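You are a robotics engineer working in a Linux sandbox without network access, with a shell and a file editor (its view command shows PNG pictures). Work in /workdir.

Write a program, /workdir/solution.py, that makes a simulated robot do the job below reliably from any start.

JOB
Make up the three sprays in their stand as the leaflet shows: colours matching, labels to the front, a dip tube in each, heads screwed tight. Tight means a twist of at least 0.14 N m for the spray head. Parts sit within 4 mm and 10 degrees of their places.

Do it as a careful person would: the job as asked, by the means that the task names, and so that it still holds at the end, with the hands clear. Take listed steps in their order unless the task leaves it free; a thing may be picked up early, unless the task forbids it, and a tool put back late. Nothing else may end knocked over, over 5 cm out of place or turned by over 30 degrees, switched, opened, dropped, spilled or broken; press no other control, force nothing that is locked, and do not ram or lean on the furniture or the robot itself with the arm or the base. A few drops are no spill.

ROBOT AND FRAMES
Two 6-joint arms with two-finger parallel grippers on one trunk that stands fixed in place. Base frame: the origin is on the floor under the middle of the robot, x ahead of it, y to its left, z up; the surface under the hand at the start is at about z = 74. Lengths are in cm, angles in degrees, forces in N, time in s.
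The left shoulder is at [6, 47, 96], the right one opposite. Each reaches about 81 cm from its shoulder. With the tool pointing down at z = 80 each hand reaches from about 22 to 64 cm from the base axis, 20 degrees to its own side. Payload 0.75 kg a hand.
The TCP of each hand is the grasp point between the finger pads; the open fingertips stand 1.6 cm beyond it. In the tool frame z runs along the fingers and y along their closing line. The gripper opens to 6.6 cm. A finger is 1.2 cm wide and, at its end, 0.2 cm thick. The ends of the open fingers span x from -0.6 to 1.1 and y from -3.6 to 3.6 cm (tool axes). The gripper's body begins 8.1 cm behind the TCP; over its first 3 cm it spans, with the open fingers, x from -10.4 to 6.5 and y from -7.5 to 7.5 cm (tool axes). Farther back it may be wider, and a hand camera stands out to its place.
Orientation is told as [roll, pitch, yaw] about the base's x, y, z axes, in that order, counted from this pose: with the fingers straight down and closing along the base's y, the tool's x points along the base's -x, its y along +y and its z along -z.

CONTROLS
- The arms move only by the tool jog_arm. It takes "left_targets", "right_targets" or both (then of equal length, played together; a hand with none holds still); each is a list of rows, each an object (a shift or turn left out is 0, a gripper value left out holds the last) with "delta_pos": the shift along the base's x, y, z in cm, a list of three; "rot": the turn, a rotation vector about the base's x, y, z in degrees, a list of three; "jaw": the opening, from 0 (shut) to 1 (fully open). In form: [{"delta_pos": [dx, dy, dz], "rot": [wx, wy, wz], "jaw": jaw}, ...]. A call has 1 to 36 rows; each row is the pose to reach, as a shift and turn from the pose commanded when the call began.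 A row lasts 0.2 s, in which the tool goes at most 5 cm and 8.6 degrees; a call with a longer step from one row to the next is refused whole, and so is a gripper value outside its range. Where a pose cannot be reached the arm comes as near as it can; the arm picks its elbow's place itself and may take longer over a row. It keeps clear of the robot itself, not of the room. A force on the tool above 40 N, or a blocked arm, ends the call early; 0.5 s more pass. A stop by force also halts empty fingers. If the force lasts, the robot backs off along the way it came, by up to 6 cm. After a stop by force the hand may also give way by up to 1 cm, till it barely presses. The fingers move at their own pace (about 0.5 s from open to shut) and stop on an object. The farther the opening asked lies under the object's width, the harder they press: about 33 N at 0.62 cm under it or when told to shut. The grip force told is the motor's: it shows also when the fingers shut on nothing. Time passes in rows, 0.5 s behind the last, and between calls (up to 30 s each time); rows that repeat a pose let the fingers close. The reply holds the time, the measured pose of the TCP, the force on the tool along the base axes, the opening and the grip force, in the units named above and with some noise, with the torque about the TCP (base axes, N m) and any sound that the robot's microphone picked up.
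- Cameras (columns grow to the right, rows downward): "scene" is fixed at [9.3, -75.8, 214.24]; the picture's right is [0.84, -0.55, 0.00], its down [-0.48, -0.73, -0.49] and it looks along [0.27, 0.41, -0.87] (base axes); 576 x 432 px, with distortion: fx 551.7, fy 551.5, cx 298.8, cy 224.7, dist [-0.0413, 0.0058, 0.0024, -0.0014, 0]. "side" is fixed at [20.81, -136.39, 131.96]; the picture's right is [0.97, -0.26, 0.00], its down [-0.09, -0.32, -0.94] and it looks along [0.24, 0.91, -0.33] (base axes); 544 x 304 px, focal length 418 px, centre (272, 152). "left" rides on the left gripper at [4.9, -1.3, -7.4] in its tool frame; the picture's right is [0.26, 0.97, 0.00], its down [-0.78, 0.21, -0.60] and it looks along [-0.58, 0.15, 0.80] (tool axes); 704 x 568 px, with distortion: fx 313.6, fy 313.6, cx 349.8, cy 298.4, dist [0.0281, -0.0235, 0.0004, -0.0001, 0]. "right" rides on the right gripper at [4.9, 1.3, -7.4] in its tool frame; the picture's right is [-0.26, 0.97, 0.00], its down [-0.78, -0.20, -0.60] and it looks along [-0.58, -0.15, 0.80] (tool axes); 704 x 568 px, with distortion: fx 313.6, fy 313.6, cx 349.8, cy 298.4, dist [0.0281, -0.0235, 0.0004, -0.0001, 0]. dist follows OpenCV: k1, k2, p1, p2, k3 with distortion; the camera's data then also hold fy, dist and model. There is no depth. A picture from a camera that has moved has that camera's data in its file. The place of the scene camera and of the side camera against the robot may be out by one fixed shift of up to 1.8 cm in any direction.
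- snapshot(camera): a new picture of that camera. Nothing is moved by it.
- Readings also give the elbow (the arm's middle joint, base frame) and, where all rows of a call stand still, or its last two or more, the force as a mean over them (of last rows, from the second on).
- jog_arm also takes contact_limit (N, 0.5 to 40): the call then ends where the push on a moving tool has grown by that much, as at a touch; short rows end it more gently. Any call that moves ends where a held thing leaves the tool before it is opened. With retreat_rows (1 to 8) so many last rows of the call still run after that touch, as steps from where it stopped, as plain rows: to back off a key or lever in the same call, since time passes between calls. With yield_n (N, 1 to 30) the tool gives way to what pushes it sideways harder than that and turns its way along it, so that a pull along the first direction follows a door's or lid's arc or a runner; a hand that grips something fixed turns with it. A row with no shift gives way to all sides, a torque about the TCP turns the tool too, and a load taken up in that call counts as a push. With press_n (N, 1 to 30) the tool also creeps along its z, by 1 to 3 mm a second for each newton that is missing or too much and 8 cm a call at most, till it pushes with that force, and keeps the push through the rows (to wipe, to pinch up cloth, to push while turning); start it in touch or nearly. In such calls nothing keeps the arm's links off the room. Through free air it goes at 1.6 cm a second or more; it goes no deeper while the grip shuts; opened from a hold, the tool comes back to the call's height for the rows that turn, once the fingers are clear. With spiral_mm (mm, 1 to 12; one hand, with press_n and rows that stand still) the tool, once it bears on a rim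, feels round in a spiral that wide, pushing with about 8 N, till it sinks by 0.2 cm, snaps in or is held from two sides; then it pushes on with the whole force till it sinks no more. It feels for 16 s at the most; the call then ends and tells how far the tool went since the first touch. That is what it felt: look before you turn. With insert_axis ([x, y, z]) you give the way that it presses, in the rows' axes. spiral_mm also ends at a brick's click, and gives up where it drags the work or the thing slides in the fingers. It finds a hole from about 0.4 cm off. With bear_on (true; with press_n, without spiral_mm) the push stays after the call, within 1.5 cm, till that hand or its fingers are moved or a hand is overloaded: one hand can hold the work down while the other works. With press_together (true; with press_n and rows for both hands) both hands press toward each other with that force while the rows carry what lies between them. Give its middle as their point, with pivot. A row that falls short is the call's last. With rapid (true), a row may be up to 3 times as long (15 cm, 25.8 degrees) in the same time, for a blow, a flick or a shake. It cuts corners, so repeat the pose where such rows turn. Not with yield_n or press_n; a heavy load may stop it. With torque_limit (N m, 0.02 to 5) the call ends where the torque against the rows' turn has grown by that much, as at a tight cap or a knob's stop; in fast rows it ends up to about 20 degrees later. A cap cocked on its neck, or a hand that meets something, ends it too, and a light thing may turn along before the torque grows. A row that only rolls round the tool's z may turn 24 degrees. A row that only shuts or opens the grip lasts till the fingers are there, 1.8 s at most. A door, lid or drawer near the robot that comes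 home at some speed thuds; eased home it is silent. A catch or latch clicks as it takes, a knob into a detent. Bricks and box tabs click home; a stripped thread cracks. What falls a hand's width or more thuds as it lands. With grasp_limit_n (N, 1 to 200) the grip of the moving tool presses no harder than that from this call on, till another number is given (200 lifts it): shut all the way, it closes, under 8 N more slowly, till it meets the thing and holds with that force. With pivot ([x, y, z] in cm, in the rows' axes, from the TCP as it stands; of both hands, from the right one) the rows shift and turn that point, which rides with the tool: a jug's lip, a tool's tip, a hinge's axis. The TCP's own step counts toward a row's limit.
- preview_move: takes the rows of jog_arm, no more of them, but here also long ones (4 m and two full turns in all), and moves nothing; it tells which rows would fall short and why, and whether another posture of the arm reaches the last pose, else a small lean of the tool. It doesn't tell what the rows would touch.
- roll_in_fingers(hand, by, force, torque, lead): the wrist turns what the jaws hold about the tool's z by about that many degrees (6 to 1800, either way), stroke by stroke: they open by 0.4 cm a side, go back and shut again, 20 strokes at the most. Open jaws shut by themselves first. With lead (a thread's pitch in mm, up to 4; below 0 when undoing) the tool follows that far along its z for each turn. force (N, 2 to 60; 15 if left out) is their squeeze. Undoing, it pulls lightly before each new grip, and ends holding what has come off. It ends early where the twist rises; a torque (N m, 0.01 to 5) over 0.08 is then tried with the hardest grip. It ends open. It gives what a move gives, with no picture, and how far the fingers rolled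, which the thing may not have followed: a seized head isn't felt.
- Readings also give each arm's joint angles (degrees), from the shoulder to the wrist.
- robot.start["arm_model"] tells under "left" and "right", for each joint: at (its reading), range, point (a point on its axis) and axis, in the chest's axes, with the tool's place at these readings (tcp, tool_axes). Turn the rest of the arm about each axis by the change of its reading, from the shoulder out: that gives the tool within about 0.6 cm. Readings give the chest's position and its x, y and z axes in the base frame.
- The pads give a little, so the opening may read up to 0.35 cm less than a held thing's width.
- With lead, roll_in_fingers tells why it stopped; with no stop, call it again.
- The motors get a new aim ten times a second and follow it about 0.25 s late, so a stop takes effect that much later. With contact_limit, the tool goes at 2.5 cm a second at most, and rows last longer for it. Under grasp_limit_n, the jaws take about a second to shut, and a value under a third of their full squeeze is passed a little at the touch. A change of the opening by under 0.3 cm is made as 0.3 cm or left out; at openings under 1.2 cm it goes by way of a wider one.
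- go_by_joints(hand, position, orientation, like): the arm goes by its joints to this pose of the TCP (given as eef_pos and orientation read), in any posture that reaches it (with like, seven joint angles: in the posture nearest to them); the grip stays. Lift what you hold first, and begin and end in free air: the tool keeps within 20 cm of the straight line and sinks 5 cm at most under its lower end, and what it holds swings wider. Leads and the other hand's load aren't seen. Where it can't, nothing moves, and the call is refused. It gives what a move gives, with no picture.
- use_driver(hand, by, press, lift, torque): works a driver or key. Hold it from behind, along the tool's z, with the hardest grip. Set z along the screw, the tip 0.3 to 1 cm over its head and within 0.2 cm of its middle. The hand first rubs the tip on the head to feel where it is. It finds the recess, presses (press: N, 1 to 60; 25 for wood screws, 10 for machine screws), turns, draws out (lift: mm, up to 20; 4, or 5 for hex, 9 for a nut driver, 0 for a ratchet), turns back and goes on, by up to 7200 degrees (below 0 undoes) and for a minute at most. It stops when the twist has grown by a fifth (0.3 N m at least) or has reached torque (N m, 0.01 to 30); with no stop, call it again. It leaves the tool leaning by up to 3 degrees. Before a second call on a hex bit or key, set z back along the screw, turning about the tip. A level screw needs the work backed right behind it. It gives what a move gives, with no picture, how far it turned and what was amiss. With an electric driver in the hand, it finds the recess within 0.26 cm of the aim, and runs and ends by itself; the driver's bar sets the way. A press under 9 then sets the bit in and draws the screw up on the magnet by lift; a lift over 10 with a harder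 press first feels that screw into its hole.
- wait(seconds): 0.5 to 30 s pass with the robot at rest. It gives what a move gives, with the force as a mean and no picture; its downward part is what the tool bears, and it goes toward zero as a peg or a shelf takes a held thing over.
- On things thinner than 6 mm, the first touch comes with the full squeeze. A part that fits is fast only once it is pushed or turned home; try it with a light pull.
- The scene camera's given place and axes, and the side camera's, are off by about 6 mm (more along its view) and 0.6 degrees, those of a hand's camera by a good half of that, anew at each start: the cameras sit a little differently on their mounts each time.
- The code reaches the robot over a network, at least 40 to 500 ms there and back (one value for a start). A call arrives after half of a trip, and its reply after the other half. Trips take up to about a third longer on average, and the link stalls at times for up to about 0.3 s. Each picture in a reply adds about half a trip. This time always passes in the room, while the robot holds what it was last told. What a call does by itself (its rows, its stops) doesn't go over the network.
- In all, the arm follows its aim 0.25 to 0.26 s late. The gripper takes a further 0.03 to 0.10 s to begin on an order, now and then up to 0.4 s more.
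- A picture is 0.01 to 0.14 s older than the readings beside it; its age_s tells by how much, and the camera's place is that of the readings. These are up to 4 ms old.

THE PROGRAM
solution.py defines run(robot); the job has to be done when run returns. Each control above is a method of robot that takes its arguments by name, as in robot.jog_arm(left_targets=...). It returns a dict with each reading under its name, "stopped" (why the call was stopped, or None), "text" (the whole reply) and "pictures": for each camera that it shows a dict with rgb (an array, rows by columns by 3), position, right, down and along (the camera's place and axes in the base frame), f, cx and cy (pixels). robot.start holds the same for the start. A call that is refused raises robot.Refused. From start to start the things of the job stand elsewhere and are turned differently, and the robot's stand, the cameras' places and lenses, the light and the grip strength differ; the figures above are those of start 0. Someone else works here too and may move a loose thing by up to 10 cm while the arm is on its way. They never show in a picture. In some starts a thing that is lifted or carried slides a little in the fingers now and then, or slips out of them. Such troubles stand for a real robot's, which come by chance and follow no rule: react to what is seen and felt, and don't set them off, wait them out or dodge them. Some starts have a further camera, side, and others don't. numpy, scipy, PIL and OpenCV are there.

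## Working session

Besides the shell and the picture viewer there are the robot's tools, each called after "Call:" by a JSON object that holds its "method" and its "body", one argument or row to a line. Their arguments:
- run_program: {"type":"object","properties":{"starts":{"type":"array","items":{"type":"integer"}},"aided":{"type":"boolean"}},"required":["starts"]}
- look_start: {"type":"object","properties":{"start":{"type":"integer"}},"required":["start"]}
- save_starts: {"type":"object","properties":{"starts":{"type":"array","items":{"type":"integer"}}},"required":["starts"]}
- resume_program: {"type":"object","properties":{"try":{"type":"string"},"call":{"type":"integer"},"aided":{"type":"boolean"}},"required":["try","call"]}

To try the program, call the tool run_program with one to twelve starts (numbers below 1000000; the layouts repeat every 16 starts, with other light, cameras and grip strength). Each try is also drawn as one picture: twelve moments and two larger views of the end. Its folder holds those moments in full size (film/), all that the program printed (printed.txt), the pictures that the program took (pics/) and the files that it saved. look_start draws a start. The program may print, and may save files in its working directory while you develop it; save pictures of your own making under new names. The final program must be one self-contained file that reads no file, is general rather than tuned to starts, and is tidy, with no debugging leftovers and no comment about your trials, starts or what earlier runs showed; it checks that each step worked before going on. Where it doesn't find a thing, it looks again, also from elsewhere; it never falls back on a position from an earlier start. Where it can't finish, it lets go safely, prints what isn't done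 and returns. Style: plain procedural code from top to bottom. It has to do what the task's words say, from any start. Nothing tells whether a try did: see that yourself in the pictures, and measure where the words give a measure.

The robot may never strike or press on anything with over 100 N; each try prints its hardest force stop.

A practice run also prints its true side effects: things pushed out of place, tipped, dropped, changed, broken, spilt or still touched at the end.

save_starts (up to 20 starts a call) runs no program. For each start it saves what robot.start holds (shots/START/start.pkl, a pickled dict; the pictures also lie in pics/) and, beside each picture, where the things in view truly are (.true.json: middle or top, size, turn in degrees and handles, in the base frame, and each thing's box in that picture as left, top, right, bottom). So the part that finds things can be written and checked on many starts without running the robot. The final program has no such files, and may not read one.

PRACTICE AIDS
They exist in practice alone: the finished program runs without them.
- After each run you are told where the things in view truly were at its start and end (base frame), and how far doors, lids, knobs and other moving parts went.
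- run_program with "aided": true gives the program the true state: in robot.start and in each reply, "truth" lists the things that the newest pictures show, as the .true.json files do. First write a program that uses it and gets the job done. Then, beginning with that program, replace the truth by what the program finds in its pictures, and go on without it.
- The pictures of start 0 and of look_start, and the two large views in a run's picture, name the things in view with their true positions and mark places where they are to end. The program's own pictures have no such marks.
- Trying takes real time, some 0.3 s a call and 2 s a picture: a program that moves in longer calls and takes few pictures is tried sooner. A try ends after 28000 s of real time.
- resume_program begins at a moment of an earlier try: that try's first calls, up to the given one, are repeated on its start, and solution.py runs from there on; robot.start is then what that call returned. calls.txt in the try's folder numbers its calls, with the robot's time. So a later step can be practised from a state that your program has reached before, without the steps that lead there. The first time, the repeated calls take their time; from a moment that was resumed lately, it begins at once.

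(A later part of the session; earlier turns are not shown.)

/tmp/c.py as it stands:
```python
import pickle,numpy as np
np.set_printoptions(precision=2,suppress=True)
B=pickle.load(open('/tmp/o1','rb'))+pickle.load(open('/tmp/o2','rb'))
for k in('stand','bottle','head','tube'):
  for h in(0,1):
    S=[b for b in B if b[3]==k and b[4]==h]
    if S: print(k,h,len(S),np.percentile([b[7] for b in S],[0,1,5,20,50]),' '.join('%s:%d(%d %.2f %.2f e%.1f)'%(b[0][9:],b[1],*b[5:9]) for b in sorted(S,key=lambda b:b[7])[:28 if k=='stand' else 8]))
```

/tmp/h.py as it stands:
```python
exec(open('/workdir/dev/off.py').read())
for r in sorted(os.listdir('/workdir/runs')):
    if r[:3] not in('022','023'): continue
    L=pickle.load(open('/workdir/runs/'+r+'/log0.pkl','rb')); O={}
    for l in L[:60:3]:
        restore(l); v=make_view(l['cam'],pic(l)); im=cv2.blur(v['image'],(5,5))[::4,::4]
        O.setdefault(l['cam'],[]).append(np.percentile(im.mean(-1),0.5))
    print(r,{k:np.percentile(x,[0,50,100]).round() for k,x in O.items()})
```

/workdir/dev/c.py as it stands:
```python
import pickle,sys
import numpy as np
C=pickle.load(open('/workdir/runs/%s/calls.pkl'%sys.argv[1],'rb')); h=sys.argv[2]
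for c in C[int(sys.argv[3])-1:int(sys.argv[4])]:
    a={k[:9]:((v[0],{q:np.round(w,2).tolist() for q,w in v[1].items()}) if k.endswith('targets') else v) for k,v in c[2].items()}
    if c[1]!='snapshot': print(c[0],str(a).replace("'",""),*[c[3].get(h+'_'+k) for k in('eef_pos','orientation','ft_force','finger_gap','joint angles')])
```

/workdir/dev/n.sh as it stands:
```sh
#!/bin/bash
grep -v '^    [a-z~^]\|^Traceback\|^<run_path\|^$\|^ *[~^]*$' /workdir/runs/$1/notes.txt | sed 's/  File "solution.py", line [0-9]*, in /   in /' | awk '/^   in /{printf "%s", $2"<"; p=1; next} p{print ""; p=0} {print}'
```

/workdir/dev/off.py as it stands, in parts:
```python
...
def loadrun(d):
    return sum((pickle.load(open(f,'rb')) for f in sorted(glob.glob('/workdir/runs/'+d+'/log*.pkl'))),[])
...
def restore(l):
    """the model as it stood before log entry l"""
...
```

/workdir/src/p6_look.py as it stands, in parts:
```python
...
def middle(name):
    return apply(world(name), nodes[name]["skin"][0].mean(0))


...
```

```bash
cd /workdir && for r in 139 140 143 136 137 144; do echo == $r; dev/n.sh 025_start$r | cut -c1-170 | grep -v "^   #" | sed -n '/STAGED.*head/,$p' | grep "carry .* cost\|TROUBLE\|RETRY\|STOP\|gap" | grep -v torque | head -14; done; echo; dev/n.sh 020_start55 | cut -c1-170 | grep -v "^   #" | sed -n '/carry.*head/,$p' | head -50; cat dev/h.py
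```

```text
== 139
c552 t822 TROUBLE STAGED blue head at [ 35.44 -49.64]
c579 t858 carry blue head right collar to blue bottle [0. 0.] cost 22.0 tilt -60
c695 t1045 carry green head right head to green bottle [0. 0.] cost 0.5 tilt 0
c712 t1069 TROUBLE STAGED green head at [ 39.46 -19.02]
c740 t1109 carry green head right collar to green bottle [0. 0.] cost 23.7 tilt 60
c843 t1282 carry pink head right head to pink bottle [0. 0.] cost 0.0 tilt 0
== 140
c542 t954 TROUBLE STAGED pink head at [ 44.51 -55.07]
c569 t1001 carry pink head right collar to pink bottle [0. 0.] cost 23.5 tilt -60
c682 t1209 carry green head right head to green bottle [0. 0.] cost 0.0 tilt 0
c697 t1236 TROUBLE STAGED green head at [ 44.23 -18.3 ]
c724 t1280 carry green head right collar to green bottle [0. 0.] cost 23.1 tilt -60
c840 t1489 carry blue head right head to blue bottle [0. 0.] cost 0.8 tilt 0
== 143
c495 t646 TROUBLE STAGED pink head at [ 47.29 -33.45]
c522 t683 carry pink head right collar to None [ 49.5  -30.06] cost 39.7 tilt -90
c561 t737 carry pink head right collar to pink bottle [0. 0.] cost 22.2 tilt -60
c673 t899 carry green head right head to green bottle [0. 0.] cost 0.0 tilt 0
c694 t927 TROUBLE STAGED green head at [ 36.25 -20.13]
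c721 t960 carry green head right collar to green bottle [0. 0.] cost 25.1 tilt -60
c851 t1143 carry blue head right head to blue bottle [0. 0.] cost 0.6 tilt 0
== 136
c532 t742 TROUBLE STAGED pink head at [ 33.86 -31.91]
c560 t777 carry pink head right collar to pink bottle [0. 0.] cost 34.3 tilt -60
c610 t840 carry pink head right head to pink bottle [0. 0.] cost 0.3 tilt 0
c631 t872 TROUBLE the pink bottle is not where it was
c648 t894 TROUBLE the dip tube 2 is not to be seen
c677 t936 TROUBLE the green head is not to be seen
c706 t982 TROUBLE the green head is not to be seen
c710 t991 STOP stopped in row 11 (right hand): the force on the tool passed its limit at 69 N (the readings are from after the stop); the commanded pose is now the m
c710 t995 TROUBLE the right hand was stopped on its way
c739 t1032 TROUBLE the green head is not to be seen
c768 t1077 TROUBLE the green head is not to be seen
c772 t1087 STOP stopped in row 11 (right hand): the force on the tool passed its limit at 49 N (the readings are from after the stop); the commanded pose is now the m
c772 t1091 TROUBLE the right hand was stopped on its way
c801 t1131 TROUBLE the green head is not to be seen
== 137
c746 t1286 TROUBLE STAGED blue head at [ 47.1  -40.97]
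c773 t1328 carry blue head right collar to blue bottle [0. 0.] cost 33.8 tilt 60
c823 t1405 carry blue head right head to blue bottle [0. 0.] cost 0.2 tilt 0
c843 t1441 TROUBLE the blue bottle is not where it was
c860 t1468 carry blue head right head to blue bottle [0. 0.] cost 5.8 tilt -15
c864 t1475 TROUBLE the stand is not where it was
c881 t1502 carry blue head right head to blue bottle [0. 0.] cost 5.8 tilt -15
c885 t1508 TROUBLE the stand is not where it was
c902 t1534 carry blue head right head to blue bottle [0. 0.] cost 5.8 tilt -15
c911 t1549 TROUBLE the blue bottle is not where it was
c915 t1553 STOP stopped in row 10 (right hand): the force on the tool passed its limit at 68 N (the readings are from after the stop); the commanded pose is now the m
c915 t1557 TROUBLE the right hand was stopped on its way
c932 t1581 TROUBLE the blue bottle is not to be seen
c961 t1630 TROUBLE the blue bottle is not to be seen
== 144
c523 t784 TROUBLE STAGED pink head at [ 28.07 -26.04]
c551 t823 carry pink head right collar to pink bottle [0. 0.] cost 35.4 tilt 60
c595 t889 carry pink head right head to pink bottle [0. 0.] cost 0.0 tilt 0
c607 t906 STOP stopped in row 1 (right hand): the held thing left the tool; the commanded pose is now the measured one
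c607 t909 TROUBLE the right hand was stopped on its way
c635 t948 TROUBLE the dip tube 2 is not to be seen
c662 t996 TROUBLE the dip tube 2 is not to be seen
c689 t1043 TROUBLE the dip tube 2 is not to be seen
c716 t1089 TROUBLE the dip tube 2 is not to be seen
c743 t1131 TROUBLE the dip tube 2 is not to be seen
c770 t1175 TROUBLE the dip tube 2 is not to be seen
c797 t1222 TROUBLE the dip tube 2 is not to be seen
c824 t1266 TROUBLE the dip tube 2 is not to be seen
c851 t1309 TROUBLE the dip tube 2 is not to be seen

c377 t519 carry pink head right head to pink bottle [0. 0.] cost 0.5 tilt 0
c408 t555 lowered pink head [ 0.47  1.08  0.05 -0.07  0.06  0.1 ]
        true [32.6, -23.4, 92.1] y-86.0 t0 z[88.6, 95.6] | est-true [0.19 0.22 0.12] y-0.1 t1.1
c410 t560 stroke pink head 30 z 88.66 0.04 None
c428 t586 stroke pink head 209 z 88.43 0.1 None
c439 t606 stroke pink head 389 z 88.45 0.07 None
c450 t626 stroke pink head 569 z 88.12 0.04 None
c461 t644 stroke pink head 675 z 88.00 -0.02 None
c484 t674 stroke pink head 758 z 87.76 1.96 None
c485 t674 STOP stopped in row 1 (right hand): the arm was blocked; the commanded pose is now the measured one
c489 t678 placed pink head [ 0.54  0.33  0.24 -0.01  0.02  0.08] True False False
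        true [32.6, -23.3, 91.3] y-90.0 t0 z[87.8, 94.8] | est-true [0.2  0.17 0.12] y0.4 t0.5
c497 t686 STOP stopped in row 5 (right hand): the torque grew by the amount asked; the commanded pose is now the measured one
c497 t687 stroke pink head 762 z 87.85 0.01 stopped in row 5 (right hand): the torque grew by the amount asked; th
c502 t692 placed pink head [ 0.14  0.2  -0.3  -0.02  0.01  0.04] True False False
        true [32.6, -23.3, 91.3] y-91.0 t0 z[87.8, 94.8] | est-true [0.22 0.18 0.08] y0.9 t0.1
c511 t699 STOP stopped in row 4 (right hand): the torque grew by the amount asked; the commanded pose is now the measured one
c511 t701 stroke pink head 766 z 87.82 -0.01 stopped in row 4 (right hand): the torque grew by the amount asked; th
c516 t705 placed pink head [ 0.02  0.31 -0.2  -0.03  0.01  0.01] True False False
        true [32.6, -23.3, 91.3] y-91.0 t0 z[87.8, 94.8] | est-true [0.22 0.19 0.06] y1.0 t0.2
c524 t712 STOP stopped in row 4 (right hand): the torque grew by the amount asked; the commanded pose is now the measured one
c524 t713 stroke pink head 770 z 87.76 -0.05 stopped in row 4 (right hand): the torque grew by the amount asked; th
c529 t718 placed pink head [ 0.13  0.47 -0.19 -0.04  0.01 -0.  ] True False False
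        true [32.6, -23.3, 91.3] y-91.0 t0 z[87.8, 94.8] | est-true [0.21 0.19 0.05] y1.0 t0.4
c537 t725 STOP stopped in row 5 (right hand): the torque grew by the amount asked; the commanded pose is now the measured one
c537 t726 stroke pink head 773 z 87.79 -0.04 stopped in row 5 (right hand): the torque grew by the amount asked; th
c542 t731 placed pink head [-0.09  0.53 -0.26 -0.07  0.   -0.01] True False False
        true [32.6, -23.3, 91.3] y-91.0 t0 z[87.8, 94.8] | est-true [0.22 0.22 0.04] y0.9 t0.5
c550 t737 STOP stopped in row 5 (right hand): the torque grew by the amount asked; the commanded pose is now the measured one
c550 t739 stroke pink head 776 z 87.85 -0.01 stopped in row 5 (right hand): the torque grew by the amount asked; th
c555 t743 placed pink head [ 0.03  0.58 -0.27 -0.1   0.    0.04] True False False
        true [32.6, -23.3, 91.3] y-91.0 t0 z[87.8, 94.8] | est-true [0.21 0.24 0.09] y0.9 t0.5
c564 t751 STOP stopped in row 13 (right hand): the arm was blocked; the commanded pose is now the measured one
c564 t755 stroke pink head 810 z 87.70 0.41 stopped in row 13 (right hand): the arm was blocked; the commanded pos
c569 t760 placed pink head [ 0.72  0.41  0.29 -0.09  0.03  0.04] True False False
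        true [32.6, -23.2, 91.3] y-90.0 t0 z[87.8, 94.8] | est-true [0.18 0.15 0.08] y0.5 t0.7
c577 t767 STOP stopped in row 5 (right hand): the torque grew by the amount asked; the commanded pose is now the measured one
c577 t769 stroke pink head 815 z 87.86 -0.03 stopped in row 5 (right hand): the torque grew by the amount asked; th
c582 t774 placed pink head [ 0.22  0.28 -0.14 -0.11 -0.    0.04] True False False
        true [32.6, -23.2, 91.3] y-91.0 t0 z[87.8, 94.8] | est-true [0.19 0.18 0.09] y1.0 t0.2
c596 t785 STOP stopped in row 15 (right hand): the arm was blocked; the commanded pose is now the measured one
c596 t788 stroke pink head 850 z 87.69 0.37 stopped in row 15 (right hand): the arm was blocked; the commanded pos
c601 t793 placed pink head [ 0.65  0.7   0.34 -0.09  0.02  0.04] True False False
        true [32.6, -23.2, 91.3] y-90.0 t0 z[87.8, 94.8] | est-true [0.18 0.13 0.09] y0.5 t0.8
c601 t793 carry green head right head to green bottle [0. 0.] cost 0.0 tilt 0
c631 t826 lowered green head [ 0.16  0.61  0.03 -0.1   0.1   0.09]
        true [32.7, -12.0, 92.1] y-86.0 t0 z[88.6, 95.7] | est-true [0.15 0.2  0.1 ] y0.4 t0.6
c633 t830 stroke green head 19 z 88.69 0.1 None
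c646 t852 stroke green head 200 z 88.37 0.06 None
c667 t880 stroke green head 381 z 88.34 0.03 None
"""python3 dev/h.py run name a b : estimate and truth of a thing along the log"""
exec(open('/workdir/dev/off.py').read())
L=loadrun(sys.argv[1])
for i in range(int(sys.argv[3]),int(sys.argv[4])):
    l=L[i]; restore(L[i+1]); take_reading(l['read']); state['truth']=l['truth']
    n=[k for k in nodes if 'kind' in nodes[k] and (''.join(w[0] for w in k.split())==sys.argv[2] or k[-1]==sys.argv[2])][0]
    s=sensitivity(n,world(n)) - sensitivity(l['cam'],world(n))
    print(i,'c%d'%l['call'],l['cam'][0],l['tag'][:18],l.get('fits',{}).get(n),terr(n),np.sqrt(np.diag(s@state['cov']@s.T)))
```

```bash
cd /workdir && cat > dev/hb.py <<'EOF'
"""python3 dev/hb.py run colour call0 call1: truth of head and bottle along the log"""
exec(open('/workdir/dev/off.py').read())
L=loadrun(sys.argv[1]); n=sys.argv[2]+' head'
for i,l in enumerate(L[:-1]):
    if not int(sys.argv[3])<=l['call']<=int(sys.argv[4]): continue
    restore(l); c=middle(n); o=[]
    for k in('spray head','refill bottle','dip tube'):
        T=[t for t in l['truth'] if t['name']==k and norm(np.array(t['centre'])[:2]-c[:2])<6]
        o.append(' '.join('%s y%s t%s'%(t['centre'],t['yaw'],t['tilt']) for t in T))
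    print(i,'c%d'%l['call'],l['cam'][0],l['tag'][:16],' | '.join(o),l['read']['right_ft_force'])
EOF
python3 dev/hb.py 025_start141 pink 636 712; python3 dev/hb.py 025_start144 pink 585 615; python3 dev/c.py 025_start144 right 600 610 | cut -c1-250
```

```text
180 c638 l is_in_line<lower [36.0, -20.5, 92.2] y99.0 t1 | [35.7, -19.8, 82.3] y-70.0 t1 | [35.6, -19.8, 83.4] y-59.0 t1 [0.7, -1.2, 11.6]
181 c640 r is_in_line<lower [36.0, -20.5, 92.2] y99.0 t1 | [35.7, -19.8, 82.3] y-70.0 t1 | [35.7, -19.8, 83.4] y-59.0 t1 [-0.1, -1.6, 11.3]
182 c645 r place<place [35.7, -20.8, 92.1] y100.0 t0 | [35.6, -19.9, 82.3] y-68.0 t0 | [35.5, -19.9, 83.4] y-58.0 t0 [5.3, 7.7, -6.6]
183 c649 r aim<grasp<pick [35.7, -20.8, 92.1] y100.0 t0 | [35.6, -19.9, 82.3] y-68.0 t0 | [35.5, -19.9, 83.4] y-58.0 t0 [-1.3, 0.7, 2.7]
184 c654 r aim<grasp<pick [35.7, -20.8, 92.1] y100.0 t0 | [35.6, -19.9, 82.3] y-68.0 t0 | [35.5, -19.9, 83.4] y-58.0 t0 [0.8, 0.3, -5.5]
185 c658 r pick [35.8, -20.7, 94.6] y100.0 t1 | [35.6, -20.0, 84.8] y-68.0 t1 | [35.5, -19.9, 85.9] y-58.0 t1 [0.7, 0.8, -7.6]
186 c661 r lower<place<plac [35.4, -18.8, 95.1] y-66.0 t1 | [35.7, -19.7, 85.3] y135.0 t1 | [35.8, -19.7, 86.4] y146.0 t1 [-6.4, -5.7, 3.0]
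187 c664 l aim<lower<place< [35.3, -18.9, 94.8] y-66.0 t1 | [35.6, -19.9, 85.0] y133.0 t1 | [35.7, -19.9, 86.1] y144.0 t1 [-5.0, -4.1, 1.6]
188 c666 r aim<lower<place< [35.3, -18.9, 94.8] y-66.0 t1 | [35.6, -19.9, 85.0] y133.0 t1 | [35.7, -19.9, 86.1] y144.0 t1 [-5.5, -4.9, 0.0]
189 c669 r get_clear [35.3, -18.9, 94.8] y-66.0 t1 | [35.6, -19.9, 85.0] y133.0 t1 | [35.7, -19.9, 86.1] y143.0 t1 [-4.9, -4.2, 0.0]
190 c671 r survey<survey [35.3, -18.9, 94.8] y-66.0 t1 | [35.6, -19.9, 85.0] y132.0 t1 | [35.7, -19.9, 86.1] y143.0 t1 [-4.9, -4.6, 0.8]
191 c674 l survey<survey [35.3, -18.9, 94.8] y-66.0 t1 | [35.6, -19.9, 85.0] y132.0 t1 | [35.7, -19.9, 86.1] y143.0 t1 [-5.2, -3.7, 0.2]
192 c677 l survey<survey [35.3, -18.9, 94.8] y-67.0 t1 | [35.6, -19.9, 84.9] y132.0 t1 | [35.7, -19.9, 86.0] y143.0 t1 [-4.5, -3.7, 1.0]
193 c680 l survey<survey [35.3, -18.9, 94.8] y-67.0 t1 | [35.7, -19.9, 84.9] y132.0 t1 | [35.8, -19.9, 86.0] y143.0 t1 [-4.0, -3.9, 0.3]
194 c683 l survey<survey [35.4, -18.9, 94.8] y-67.0 t1 | [35.7, -19.9, 84.9] y132.0 t1 | [35.8, -19.9, 86.0] y143.0 t1 [-4.2, -4.1, 0.0]
195 c687 r lower<place<plac [35.3, -19.3, 94.7] y-66.0 t0 | [35.6, -20.2, 84.9] y128.0 t0 | [35.7, -20.2, 86.0] y138.0 t0 [10.4, 10.7, 1.9]
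196 c690 l aim<lower<place< [35.3, -19.3, 94.7] y-66.0 t0 | [35.6, -20.2, 84.9] y128.0 t0 | [35.7, -20.2, 86.0] y138.0 t0 [9.7, 9.2, 0.5]
197 c692 r aim<lower<place< [35.3, -19.3, 94.7] y-66.0 t0 | [35.6, -20.2, 84.9] y128.0 t0 | [35.7, -20.2, 86.0] y138.0 t0 [10.1, 9.2, 1.6]
198 c697 l aim<lower<place< [35.3, -18.9, 94.3] y-67.0 t2 | [35.6, -19.9, 84.5] y119.0 t2 | [35.7, -19.9, 85.6] y130.0 t2 [2.9, 4.6, 32.7]
199 c699 r aim<lower<place< [35.1, -19.2, 92.9] y-66.0 t2 | [35.5, -19.9, 82.3] y111.0 t0 | [35.5, -20.0, 83.4] y117.0 t0 [0.5, 0.7, 16.1]
200 c704 l aim<lower<place< [35.1, -19.1, 93.8] y-66.0 t0 | [35.5, -19.9, 82.3] y111.0 t0 | [35.4, -20.0, 83.4] y117.0 t0 [-4.3, -4.5, -2.4]
201 c706 r aim<lower<place< [35.1, -19.1, 93.8] y-66.0 t0 | [35.5, -19.9, 82.3] y111.0 t0 | [35.4, -20.0, 83.4] y117.0 t0 [-6.0, -3.8, -1.7]
202 c710 l is_in_line<lower [35.3, -19.1, 92.1] y-66.0 t0 | [35.6, -19.9, 82.3] y109.0 t0 | [35.5, -19.9, 83.4] y105.0 t0 [3.6, 3.4, 17.9]
203 c712 r is_in_line<lower [35.4, -19.1, 92.1] y-66.0 t0 | [35.7, -19.9, 82.3] y109.0 t0 | [35.6, -19.9, 83.4] y105.0 t0 [4.3, 3.9, 16.7]
160 c588 l is_in_line<lower [44.6, -21.4, 92.1] y-149.0 t0 | [43.8, -21.9, 82.3] y-59.0 t0 | [43.8, -21.9, 83.4] y121.0 t0 [-13.3, -4.5, 6.5]
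161 c590 r is_in_line<lower [44.6, -21.4, 92.1] y-149.0 t0 | [43.8, -21.9, 82.3] y-59.0 t0 | [43.8, -21.9, 83.4] y121.0 t0 [-13.7, -4.6, 7.5]
162 c595 r place<place [44.4, -21.5, 92.1] y-149.0 t0 | [43.7, -21.9, 82.3] y-59.0 t0 | [43.7, -21.9, 83.4] y120.0 t0 [-16.3, -2.6, 0.3]
163 c599 r aim<grasp<pick [44.4, -21.5, 92.1] y-149.0 t0 | [43.7, -21.9, 82.3] y-59.0 t0 | [43.7, -21.9, 83.4] y120.0 t0 [4.2, 4.0, 5.2]
164 c602 r aim<grasp<pick [44.4, -21.5, 92.1] y-149.0 t0 | [43.7, -21.9, 82.3] y-59.0 t0 | [43.7, -21.9, 83.4] y120.0 t0 [6.4, 3.3, 4.2]
165 c606 r pick [44.5, -21.5, 92.1] y-148.0 t0 | [43.7, -21.9, 82.3] y-58.0 t0 | [43.7, -21.9, 83.4] y119.0 t0 [0.0, -0.2, -7.0]
166 c613 l survey<survey  |  |  [8.1, 1.1, 3.7]
600 {right_tar: (2, {delta_pos: [-0.31, -0.08, -3.82], rot: [0.33, -0.96, 0.1]})} [43.64, -21.52, 94.29] [-2.7, -2.4, 31.4] [5.6, 3.2, 4.3] 6.6 [35.4, 19.8, 0.0, 85.6, -3.0, 72.4, 4.9]
601 {seconds: 0.5} [43.64, -21.52, 94.17] [-2.7, -2.5, 31.4] [6.4, 3.3, 4.2] 6.6 [35.4, 19.8, 0.0, 85.9, -3.0, 72.1, 4.9]
603 {right_tar: (3, {jaw: 0.0}), grasp_lim: 200} [43.62, -21.5, 94.18] [-3.0, -2.5, 31.3] [0.9, 0.5, 0.5] 2.2 [35.5, 19.8, 0.0, 85.9, -3.4, 72.1, 5.3]
604 {right_tar: (2, {delta_pos: [0.07, 0.09, 4.87], rot: [1.62, -2.13, 0.18]})} [43.52, -21.48, 97.19] [-2.9, -2.7, 31.4] [-1.1, -1.3, -7.6] 2.32 [35.6, 18.2, 0.0, 82.4, -3.2, 77.1, 4.8]
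605 {seconds: 0.5} [43.52, -21.48, 97.24] [-2.9, -2.7, 31.4] [0.0, -0.2, -7.0] 0.0 [35.6, 18.2, 0.0, 82.3, -3.2, 77.1, 4.8]
607 {right_tar: (13, {delta_pos: [0.37, -0.02, -2.79], rot: [-8.54, 1.87, 90.7]})} [43.5, -21.46, 97.45] [-2.8, -2.8, 33.2] [-2.4, -1.7, -2.0] 0.0 [35.6, 17.9, 0.0, 82.3, -3.0, 77.1, 2.9]
608 {seconds: 0.5} [43.5, -21.46, 97.45] [-2.8, -2.8, 33.2] [-2.5, -1.6, -2.4] 0.0 [35.6, 17.9, 0.0, 82.3, -3.0, 77.1, 2.9]
609 {right_tar: (3, {jaw: 1.0}), grasp_lim: 200} [43.5, -21.46, 97.45] [-2.8, -2.8, 33.2] [-0.1, -0.3, 0.5] 6.6 [35.6, 17.9, 0.0, 82.3, -3.0, 77.1, 2.9]
610 {right_tar: (9, {delta_pos: [-15.04, -25.88, 8.94], rot: [0.76, -0.73, -34.04]})} [28.89, -47.33, 106.83] [-2.3, -4.1, -0.7] [8.2, 0.7, 4.9] 6.6 [1.3, -27.3, 0.0, 114.7, -2.4, 88.6, 2.0]
```

```bash
cd /workdir && ls && wc -l src/*.py dev/aid.py dev/stage.py && cat dev/mk.sh
```

```text
dev
m.png
m2.png
m3.png
m_head.png
m_scene0.png
m_scene1.png
m_tube.png
pics
runs
shots
solution.py
src
src_w10a
src_w11a
src_w4
src_w5
src_w6
src_w8a
src_w8b
start0
   133 src/p1_geom.py
   132 src/p2_shapes.py
   164 src/p3_world.py
   213 src/p4_vision.py
   228 src/p5_motion.py
   173 src/p6_look.py
   230 src/p6s_survey.py
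   396 src/p7_handle.py
   318 src/p8_job.py
    53 dev/aid.py
    35 dev/stage.py
  2075 total
#!/bin/bash
cd /workdir; cat src/p*.py dev/aid.py "$@" > solution.py; python3 -m pyflakes solution.py 2>/dev/null; python3 -c "import ast;ast.parse(open('solution.py').read())"
```

```bash
cd /workdir && cat src/p7_handle.py
```

```text
# ---------------------------------------------------------------- picking and placing

TILTS = np.array([0, 8, -8, 15, -15, 22, -22, 30, -30, 45, -45, 60, -60, 75, -75, 90, -90, 105, -105])
BEARINGS = np.arange(0, 360, 15)
SIDES = turn(2, BEARINGS)
APPROACH = shift(z=-4.0)
LAST_RESORT = 40.0
# The holds on things: the height on the thing, how far beyond the TCP that lies, the thing's width there, the opening
# to come with, how near the hand has to get, the squeeze, and from which sides and at which tilts the hand may come.
ALONG, ACROSS = BEARINGS[:, None] % 180 == 0, BEARINGS[:, None] % 180 == 90
HOLDS = {"stand": dict(height=3.1, depth=0.6, width=4.9, gap=OPEN, near=0.28, force=200, fits=ALONG & (abs(TILTS) <= 45)),
         "bottle": dict(height=13.25, depth=0.7, width=2.58, gap=OPEN, near=0.28, force=25, fits=abs(TILTS) <= 90),
         "body": dict(height=6.3, depth=0.3, width=5.7, gap=OPEN, near=0.2, force=15, fits=ACROSS & (abs(TILTS) >= 75)),
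         "tube": dict(height=13.92 + abs(TILTS) / 400, depth=1.25, width=1.18, gap=OPEN, near=0.18, force=18, fits=abs(TILTS) <= 90),
         "head": dict(height=5.0, depth=0.6, width=2.3, gap=OPEN, near=0.28, force=200, fits=ALONG),
         "collar": dict(height=1.3, depth=0.7, width=3.44, gap=4.9, near=0.2, force=25, fits=ACROSS & (abs(TILTS) >= 60))}
# How high a thing has to rise to come clear of its seat, and of where it stands at first.
SEAT_DEPTH = {"bottle": POCKET_TOP - POCKET_FLOOR, "tube": TUBE_FLANGE, "head": BOTTLE_HEIGHT + 0.2 - HEAD_LOOSE}
FIRST_RISE = {"bottle": 4.5, "tube": 7.0, "head": 4.5}


def is_lying(name):
    return lean(world(name)[:3, 2]) > 45


def hold_on(name):
    """The hold that a thing is in, or else the one that suits it; a head that lies on its side is taken by its collar."""
    node = nodes[name]
    if node["parent"] in HANDS:
        return node["hold"]
    return "collar" if node["kind"] == "head" and is_lying(name) else node["kind"]


def opening(name, hold):
    """How far the fingers open for a hold; less for a tube that has fallen among other things."""
    return 3.2 if hold == "tube" and is_lying(name) else HOLDS[hold]["gap"]


def grips(hold):
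    """The tool poses of a hold in the thing's axes, by side and tilt; tilted above 0, the camera is on top."""
    tilted = turn(1, TILTS)
    tilted[:, 2, 3] = HOLDS[hold]["height"]
    return SIDES[:, None] @ tilted @ DOWN @ shift(0 if hold == "head" else -0.25, 0, -HOLDS[hold]["depth"])


def rise(name, parent):
    kind = nodes[name]["kind"]
    return SEAT_DEPTH[kind] + 1.6 if parent else FIRST_RISE[kind]


def effort(hand, tools, lift, ignore, gap=OPEN):
    """What it costs to reach each tool pose, to draw back from it and to lift from it; inf where that can't be done."""
    postures = posture(hand, np.array([tools, tools @ APPROACH, shift(z=lift) @ tools]))
    spare = leeway(postures).min(0)
    costs = np.where(spare > 1, 3 * ramp(spare, 14, 0) ** 2 + 2 * ramp(postures[2, ..., 2], 56, 34) ** 2, np.inf)
    good = np.isfinite(costs)
    if good.any():
        free = clearance(hand, postures[:2, good].reshape(-1, 6), hand_balls(gap), ignore, alone=True).reshape(2, -1).min(0)
        costs[good] += np.where(free > -0.8, 3 * ramp(free, 1.5, -0.2) ** 2 + (free < -0.2) * LAST_RESORT * (1 - free), np.inf)
    return costs


def nearest_grip(name):
    """The side and the tilt of the grip that a held thing is in."""
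    likenesses = np.trace((nodes[name]["pose"] @ grips(nodes[name]["hold"]))[..., :3, :3], axis1=-2, axis2=-1)
    return np.unravel_index(likenesses.argmax(), likenesses.shape)


def grip_costs(name, hold, parent, pose):
    """The cost of each grip of a hold, by hand, side and tilt, on a thing at a pose in a parent."""
    tools, ignore = world(parent) @ pose @ grips(hold), family(name) + lineage(parent)[:1]
    if nodes[name]["parent"] in HANDS:
        tools = tools @ inv(nodes[name]["pose"] @ grips(hold)[nearest_grip(name)])
    return np.array([effort(hand, tools, rise(name, parent), ignore, opening(name, hold)) for hand in HANDS]) + (TILTS / 30) ** 2


def draw_back(hand):
    """Draw an open hand back along its fingers; it leans toward its shoulder where the arm is too short for that."""
    away, tip = turn(2, heading(world(hand)[:3, 3] - SHOULDER[hand])), shift(*world(hand)[:3, 3])
    poses = tip @ away @ turn(1, np.array([0, -4, -8, -12, 4, 8])) @ inv(tip @ away) @ world(hand) @ APPROACH
    if slide(hand, poses[np.minimum(leeway(posture(hand, poses)), 0).argmax()]):
        raise Trouble("the %s hand met something" % hand)


def is_holding(hand, name):
    return -0.55 < finger_gap(hand) - HOLDS[nodes[name]["hold"]]["width"] < 0.45


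def aim(hand, target, within, names, cameras):
    """Look and move until the tool is at target(), which the pictures keep correcting. The named things have to be in them."""
    for _ in range(4):
        if held(hand):
            add_doubt(held(hand), (0.3, 0.3, 0.3, 0.04, 0.04, 0.04))
        fits = [look(camera) for camera in cameras]
        for name in names:
            if not is_there(fits, name):
                raise Trouble("the %s is not where it was" % name)
        if is_at(hand, target(), within):
            break
        settle(hand, target(), within * 0.7)
    return fits


def grasp(hand, name, hold, grip):
    """Close the fingers on a thing. They close over a tube's brittle flange before they come down to it."""
    nodes[name]["hold"] = hold
    width, near, force = (HOLDS[hold][key] for key in ("width", "near", "force"))
    ready, gap = shift(z=0.4 if hold == "tube" else 0) @ grip, opening(name, hold)
    park(OTHER[hand])
    travel(hand, world(name) @ grip @ APPROACH, gap)
    if not nodes[name]["parent"] and not in_socket(name):
        loosen(name, 0.5, 0.1)
    for second_try in (False, True):
        aim(hand, lambda: world(name) @ grip @ APPROACH, np.clip((gap - width) / 4, near, 0.7), [name], [hand])
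        settle(hand, world(name) @ ready, 0.7 * near)
        if second_try or not missed(aim(hand, lambda: world(name) @ ready, near, [], [hand])[0], name) or name == "stand":
            break
        draw_back(hand)
    if hold == "tube":
        set_fingers(hand, width + 0.42, force)
        slide(hand, world(name) @ grip, touch=True)
    set_fingers(hand, 0, force)
    if not is_holding(hand, name):
        note("gap", finger_gap(hand), difference(world(name) @ grip, world(hand)))
        raise Trouble("the fingers did not close on the " + name)


def pick(hand, name, hold, grip):
    grasp(hand, name, hold, grip)
    lift = rise(name, nodes[name]["parent"])
    reparent(name, hand)
    nodes[name].update(turned=0.0, way=1, tight=False)
    loosen(name, 1.5, 0.15)
    if slide(hand, shift(z=lift) @ world(hand), 1.5) or not is_holding(hand, name):
        raise Trouble("the %s did not come up with the hand" % name)
    look(hand)


def release(hand, name, parent):
    relax(hand)
    set_fingers(hand, HOLDS[hold_on(name)]["gap"])
    reparent(name, parent)
    add_doubt(name, (1, 1, 2, 0.15, 0.15, 0.15))
    draw_back(hand)


def misplacement(name, parent, pose):
    return difference(world(parent) @ pose, world(name))


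def lower(hand, name, parent, pose):
    """Bring a held thing over its place, aim by both hands' cameras and set it down there, still holding it."""
    kind, depth = nodes[name]["kind"], SEAT_DEPTH[nodes[name]["kind"]] if parent else 0
    near, slopes = (0.25, (20, 32, 45)) if kind == "tube" else (0.16, (10, 20, 30))

    def over(height):
        tool = shift(z=height) @ world(parent) @ pose @ inv(nodes[name]["pose"])
        return shift(z=max(TABLE - apply(tool, (0, 0, FINGERTIP))[2], 0)) @ tool

    def height_left():
        return (world(hand) - over(0))[2, 3]

    def sinks_to(height):
        return height < 0 or not slide(hand, over(height), 1, touch=True) and height_left() < height + 0.7

    def is_in_line(level):
        loosen(name, 1, 0.15)
        fits = [look(camera) for camera in cameras]
        in_sight = any(seen(fit, name) for fit in fits) or not missed(fits[-1], name)
        note("lowered", name, misplacement(name, parent, pose), in_sight)
        return not parent or in_sight and norm(apply(inv(world(parent) @ pose) @ world(name), (0, 0, level))[:2]) < 1.1

    park(OTHER[hand])
    travel(hand, over(depth + 1.6))
    first_sight = look(hand)
    if parent and missed(first_sight, "stand") and not seen(first_sight, parent):
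        raise Trouble("the stand is not where it was")
    for attempt in range(3):
        # The tip of a tube is seen best by the hand that holds it, unless the hand is tilted far.
        cameras, mouth, axis = [hand], apply(world(parent) @ pose, (0, 0, depth + 2)), world(hand)[:3, 1 - attempt % 2]
        if (kind != "tube" or state["setbacks"] >= 1 or not -22 <= TILTS[nearest_grip(name)[1]] <= 15) \
                and go_and_see([OTHER[hand]], mouth, BEARINGS, slopes, family(name) + family(parent or name), axis):
            cameras.insert(0, OTHER[hand])
        loosen(name, 4, 0.25)
        aim(hand, lambda: over(depth + 1.6), 0.5, [name] + lineage(parent)[:1], cameras)
        if parent:
            settle(hand, over(depth + 0.6), 0.7 * near)
            aim(hand, lambda: over(depth + 0.6), near, [], cameras)
        if sinks_to(depth - 1.3) and (kind != "tube" or sinks_to(depth - 4) and is_in_line(0)) and sinks_to(0.3):
            slide(hand, over(-0.7 if kind == "bottle" else -0.3 if parent else 0), 1, touch=True)
            if is_in_line(depth) and height_left() < (0.45 if parent else 0.7) and is_holding(hand, name):
                return
        note("RETRY", name, height_left(), finger_gap(hand))
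        if not is_holding(hand, name):
            raise Trouble("the %s slipped from the fingers" % name)
        slide(hand, shift(z=depth + 1.6 - height_left()) @ world(hand), 1.5)
        state["setbacks"] += 1
    raise Trouble("the %s did not go into its seat" % name)


def place(hand, name, parent, pose):
    lower(hand, name, parent, pose)
    if nodes[name]["kind"] == "head" and parent and lean(-world(hand)[:3, 2]) < 4:
        return twist(hand, name)
    release(hand, name, parent)
    nodes[name]["laid"] += is_lying(name)
    unsettle(name, shift(*middle(name)), (2, 2, 0, 0.3, 0.3, 0.3))
    doubt = np.array([(0.5, 0.5, 30), (0.2, 0.2, 0.05) if parent else (5, 5, 0.05)])
    constrain(name, parent, pose, (doubt @ abs(pose[:3, :3])).ravel())
    fits = look(hand)
    note("placed", name, misplacement(name, parent, pose))
    if missed(fits, name):
        raise Trouble("the %s did not stay in its place" % name)


def has_room(name, points, margin):
    """For each set of points, whether they are over the bare table and away from all other things."""
    return (state["free"][cells_at(points)].min(-1) > margin - 2) & (room(points, 0, family(name) + [TABLE]) > margin)


def free_spots(name):
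    """Places where a thing can stand on the table with room round it, as parent and pose."""
    spots = box(range(24, 56, 4), range(-46, 44, 4), [TABLE])
    return [(None, shift(*spot)) for spot in spots[has_room(name, spots[:, None] + box([0], [0], (2, 7, 12)), 6.5)]]


def first_costs(name, hold):
    """The cost of each grip of a hold on a thing where it is now; of a held thing, only the grip that it is in."""
    node = nodes[name]
    if node["parent"] not in HANDS:
        costs = grip_costs(name, hold, node["parent"], node["pose"]) + np.where(HOLDS[hold]["fits"], 0, np.inf)
        return costs + variety(costs.shape)
    costs = np.full((2, len(SIDES), len(TILTS)), np.inf)
    costs[HANDS.index(node["parent"])][nearest_grip(name)] = 0 if hold == node["hold"] else np.inf
    return costs


def last_costs(name, hold, parent, pose):
    """The cost of each grip for setting a thing into its seat, where the hand's camera should see past it."""
    blind = np.interp(TILTS, (-45, -30, -22, -15, 8, 15, 22, 30), (9, 3, 0, 0, 0, 0.7, 9, 9) if hold == "tube" else (4, 4, 4, 0, 0, 0, 0, 4))
    return grip_costs(name, hold, parent, pose) + (TILTS / 20) ** 2 + blind + (hold == "head") * 5 * (TILTS != 0)


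def by_turn(first, second):
    """The sums of grip costs at two places, for each turn by SIDES that the thing is given at the second."""
    return np.array([first + np.roll(second, -k, 1) for k in range(len(SIDES))])


def best_leg(name, hold, options, keep_off=()):
    """The cheapest of options (costs by turn, parent, pose) as a leg: cost, hand, hold, grip, parent and pose."""
    costs, parent, pose = min(options, key=lambda option: option[0].min(), default=(np.full((1, 1, 1, 1), np.inf), None, EYE))
    turned, hand, side, tilt = np.unravel_index(costs.argmin(), costs.shape)
    legs = [(costs.min(), HANDS[hand], hold, grips(hold)[side, tilt], parent, pose @ SIDES[turned])]
    if abs(world(name)[2, 1]) > 0.8:
        legs.append(plan_lay(name, keep_off))
    return min(legs, key=lambda leg: leg[0])


def plan_lay(name, keep_off):
    """The best leg that takes a lying thing from above and lays it where it is easier to grip for standing it up."""
    kind = nodes[name]["kind"]
    hold, next_hold, extra = {"bottle": ("body", "bottle", 10), "tube": ("tube", "tube", 28), "head": ("collar", "collar", 28)}[kind]
    first = first_costs(name, hold)
    hand, side, tilt = np.unravel_index(first.argmin(), first.shape)
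    places, grip = box(range(30, 56, 4), range(-40, 41, 4), range(0, 360, 30)), grips(hold)[side, tilt]
    poses = turn(2, places[:, 2]) @ shift(0, 7, TABLE - 0.1) @ RESTS[kind][1][0] @ turn(2, 180 * (world(name)[2, 1] < 0))
    poses[:, :2, 3] += places[:, :2]
    spines = poses[:, None, :3, 3] + poses[:, None, :3, 2] * np.linspace(0, 15, 6)[:, None]
    poses = poses[has_room(name, spines, 5.5) & (abs(flat(spines)[..., None] - keep_off) > 5).all((1, 2))]
    tools = poses[:, None] @ grips(next_hold)[ACROSS & np.isin(TILTS, (45, 60)) & HOLDS[next_hold]["fits"]]
    # Laying a thing once more seldom helps, and only the right hand is sure to reach every bottle.
    again = 20 * nodes[name]["laid"]
    onward = np.min([effort(other, tools, FIRST_RISE[kind], [name]) + (3 + again) * (other == "left" and kind != "bottle")
                     for other in HANDS], (0, 2), initial=np.inf)
    costs = effort(HANDS[hand], poses @ grip, 4, [name]) + onward + abs(flat(poses[:, :3, 3] - world(name)[:3, 3])) / 15
    if not len(costs):
        return np.inf, HANDS[hand], hold, grip, None, EYE
    return first.min() + costs.min() + extra + again, HANDS[hand], hold, grip, None, poses[costs.argmin()]


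def plan_carry(name, parent, pose):
    """The best next leg of a thing's way to its seat: straight there, or to a stop where it can be gripped anew."""
    hold = "bottle" if nodes[name]["kind"] == "bottle" else hold_on(name)
    first, last = first_costs(name, hold), last_costs(name, hold, parent, pose)
    options = [(by_turn(first, last)[:None if hold == "tube" else 1], parent, pose)]
    if options[0][0].min() > 7 and np.isfinite(first.min()):
        last = last.min(1, keepdims=True) if hold == "tube" else last + np.where(HOLDS[hold]["fits"], 0, np.inf)
        stops = [seat for seat in seats(name) if seat[0] != parent] if hold == "tube" else free_spots(name)
        for stop, at_stop in [(parent, pose)] if hold == "collar" else stops:
            spot, between = (world(stop) @ at_stop)[:3, 3], (last_costs if stop else grip_costs)(name, hold, stop, at_stop)
            onward = np.minimum(by_turn(last, between).min((1, 2, 3)), 7 if is_lying(name) else np.inf)
            way = abs(flat(spot - world(name)[:3, 3])) + abs(flat(spot - (world(parent) @ pose)[:3, 3]))
            options.append((by_turn(first, between) + onward[:, None, None, None] + 4 + way / 30, stop, at_stop))
    return best_leg(name, hold, options)


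def plan_aside(name, keep_off):
    """The best leg that puts a thing on the table, well away from some places."""
    hold = "bottle" if nodes[name]["kind"] == "bottle" else hold_on(name)
    first, options = first_costs(name, hold), []
    for _, spot in free_spots(name) if np.isfinite(first.min()) else []:
        apart, way = abs(keep_off - flat(spot[:3, 3])).min(), abs(flat(spot[:3, 3] - middle(name)))
        if apart > 6:
            options.append((by_turn(first, grip_costs(name, hold, None, spot)) + 3 * ramp(apart, 10, 6) + way / 15 + 4, None, spot))
    return best_leg(name, hold, options, keep_off)


def carry(name, leg):
    cost, hand, hold, grip, parent, pose = leg
    note("carry", name, hand, hold, "to", parent, pose[:2, 3], "cost %.1f tilt %.0f" % (cost, lean(-grip[:3, 2]) * np.sign(grip[2, 0] + 1e-9)))
    if not np.isfinite(cost):
        raise Trouble("no hand can bring the %s to its place" % name)
    if held(hand) != name:
        pick(hand, name, hold, grip)
    place(hand, name, parent, pose)


# ---------------------------------------------------------------- screwing

LAST_TURN = 45.0
# A head ends turned on its bottle as it began, and screwing takes the bottle round by its play in the pocket.
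HEAD_START = shift(z=HEAD_LOOSE) @ turn(2, 4)


def wrist_room(hand, postures, way=1):
    """How far the wrist can still turn the way that screws a head down, or with way -1 the other way."""
    return JOINT_HIGH[5] - 8 - way * postures[5] * MIRROR[hand][5]


def stroke(hand, name, angle, pace, torque):
    """Turn a held head clockwise about its own axis, pressing lightly. Returns whether it resists with that torque."""
    axis, before = shift(*world(name)[:3, 3]), wrist_room(hand, joints(hand))
    poses = [shift(z=-0.3 - part * (HEAD_LOOSE - HEAD_TIGHT) / THREAD) @ axis @ turn(2, -part) @ inv(axis) @ world(hand)
             for part in np.linspace(0, angle, 2 + int(abs(angle) / 10))]
    # The first row sets the axis about which the torque is watched.
    stop = follow(hand, np.array(poses), pace, first_rows=[{"rot": [0, 0, -math.copysign(1, angle)]}], torque_limit=torque) or ""
    nodes[name]["turned"] += before - wrist_room(hand, joints(hand))
    note("stroke", name, "%.0f" % nodes[name]["turned"], "z %.2f" % world(name)[2, 3], state["reading"][hand + "_wrist_torque"][2], stop[:60])
    return "torque" in stop or "blocked" in stop or state["reading"][hand + "_wrist_torque"][2] > torque


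def screw_strokes(hand, name):
    """Turn a held head as far as the wrist goes, and slowly over the last of its thread. Returns whether it resists."""
    node, spare = nodes[name], wrist_room(hand, joints(hand))
    if node["way"] < 0:
        stroke(hand, name, -min(wrist_room(hand, joints(hand), -1), node["turned"] + LAST_TURN), 2.0, 1.5)
        return False
    left = THREAD - node["turned"]
    if left > LAST_TURN + 5 and stroke(hand, name, max(min(spare, left - LAST_TURN), 1), 2.0, 0.3):
        return True
    return spare > left + 35 and stroke(hand, name, min(wrist_room(hand, joints(hand)), 2 * LAST_TURN), 0.3, 0.3)


def head_error(name):
    """By how many degrees a head on its bottle is turned from its place."""
    return abs(heading((inv(world("stand")) @ world(name))[:3, 0]))


def twist(hand, name):
    """Screw a held head on, let go of it and see how far it has got. One that jams or ends askew is undone, once."""
    node, bottle = nodes[name], nodes[name]["colour"] + " bottle"
    before = node["turned"]
    try:
        park(OTHER[hand])
        resists = screw_strokes(hand, name)
    finally:
        release(hand, name, bottle)
    # The wrist runs ahead of a head that resists.
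    yaw, height = heading(node["pose"][:3, 0]) + 6 * resists, np.interp(node["turned"], (0, THREAD), (HEAD_LOOSE, HEAD_TIGHT))
    reset_node(name, bottle, shift(z=height) @ turn(2, yaw), (1, 1, 12 if resists else 4, 0.08, 0.08, 0.25))
    add_doubt(bottle, (0.3, 0.3, 3, 0.05, 0.05, 0.01))
    loosen("stand", 0.3, 0.08)
    askew = resists and seen(look(hand), name) and head_error(name) > 9
    node["tight"] = resists and (node["turned"] > THREAD - LAST_TURN or node["pose"][2, 3] < HEAD_TIGHT + 0.1)
    jammed = resists and not node["tight"] and node["turned"] - before < 30 or node["turned"] > 2 * THREAD
    if resists: note("placed", name, misplacement(name, "stand", seats(bottle)[0][1] @ shift(z=HEAD_TIGHT)), node["tight"], askew, jammed)
    if (node["tight"] and askew or jammed) and not node["undone"]:
        node.update(way=-1, undone=True, tight=False, turned=min(node["turned"], THREAD + 20))
    elif jammed:
        raise Trouble("the %s does not screw down" % name)
    if node["way"] < 0 and node["turned"] < 10 - LAST_TURN:
        node.update(way=1, turned=0.0)


def tighten(name):
    """Take a new hold on a head, from above and with the wrist turned far back, and turn it on."""
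    options = [(wrist_room(hand, posture(hand, world(name) @ grip), nodes[name]["way"]) - 200 * (abs(flat(world(hand)[:3, 3] - middle(name))) > 10), hand, grip)
               for hand in HANDS for grip in grips("head")[ALONG & (TILTS == 0)] if leeway(posture(hand, world(name) @ grip @ APPROACH)) > 0]
    if not options:
        raise Trouble("no hand reaches the %s from above" % name)
    _, hand, grip = max(options, key=lambda option: option[0])
    grasp(hand, name, "head", grip)
    reparent(name, hand)
    twist(hand, name)
```

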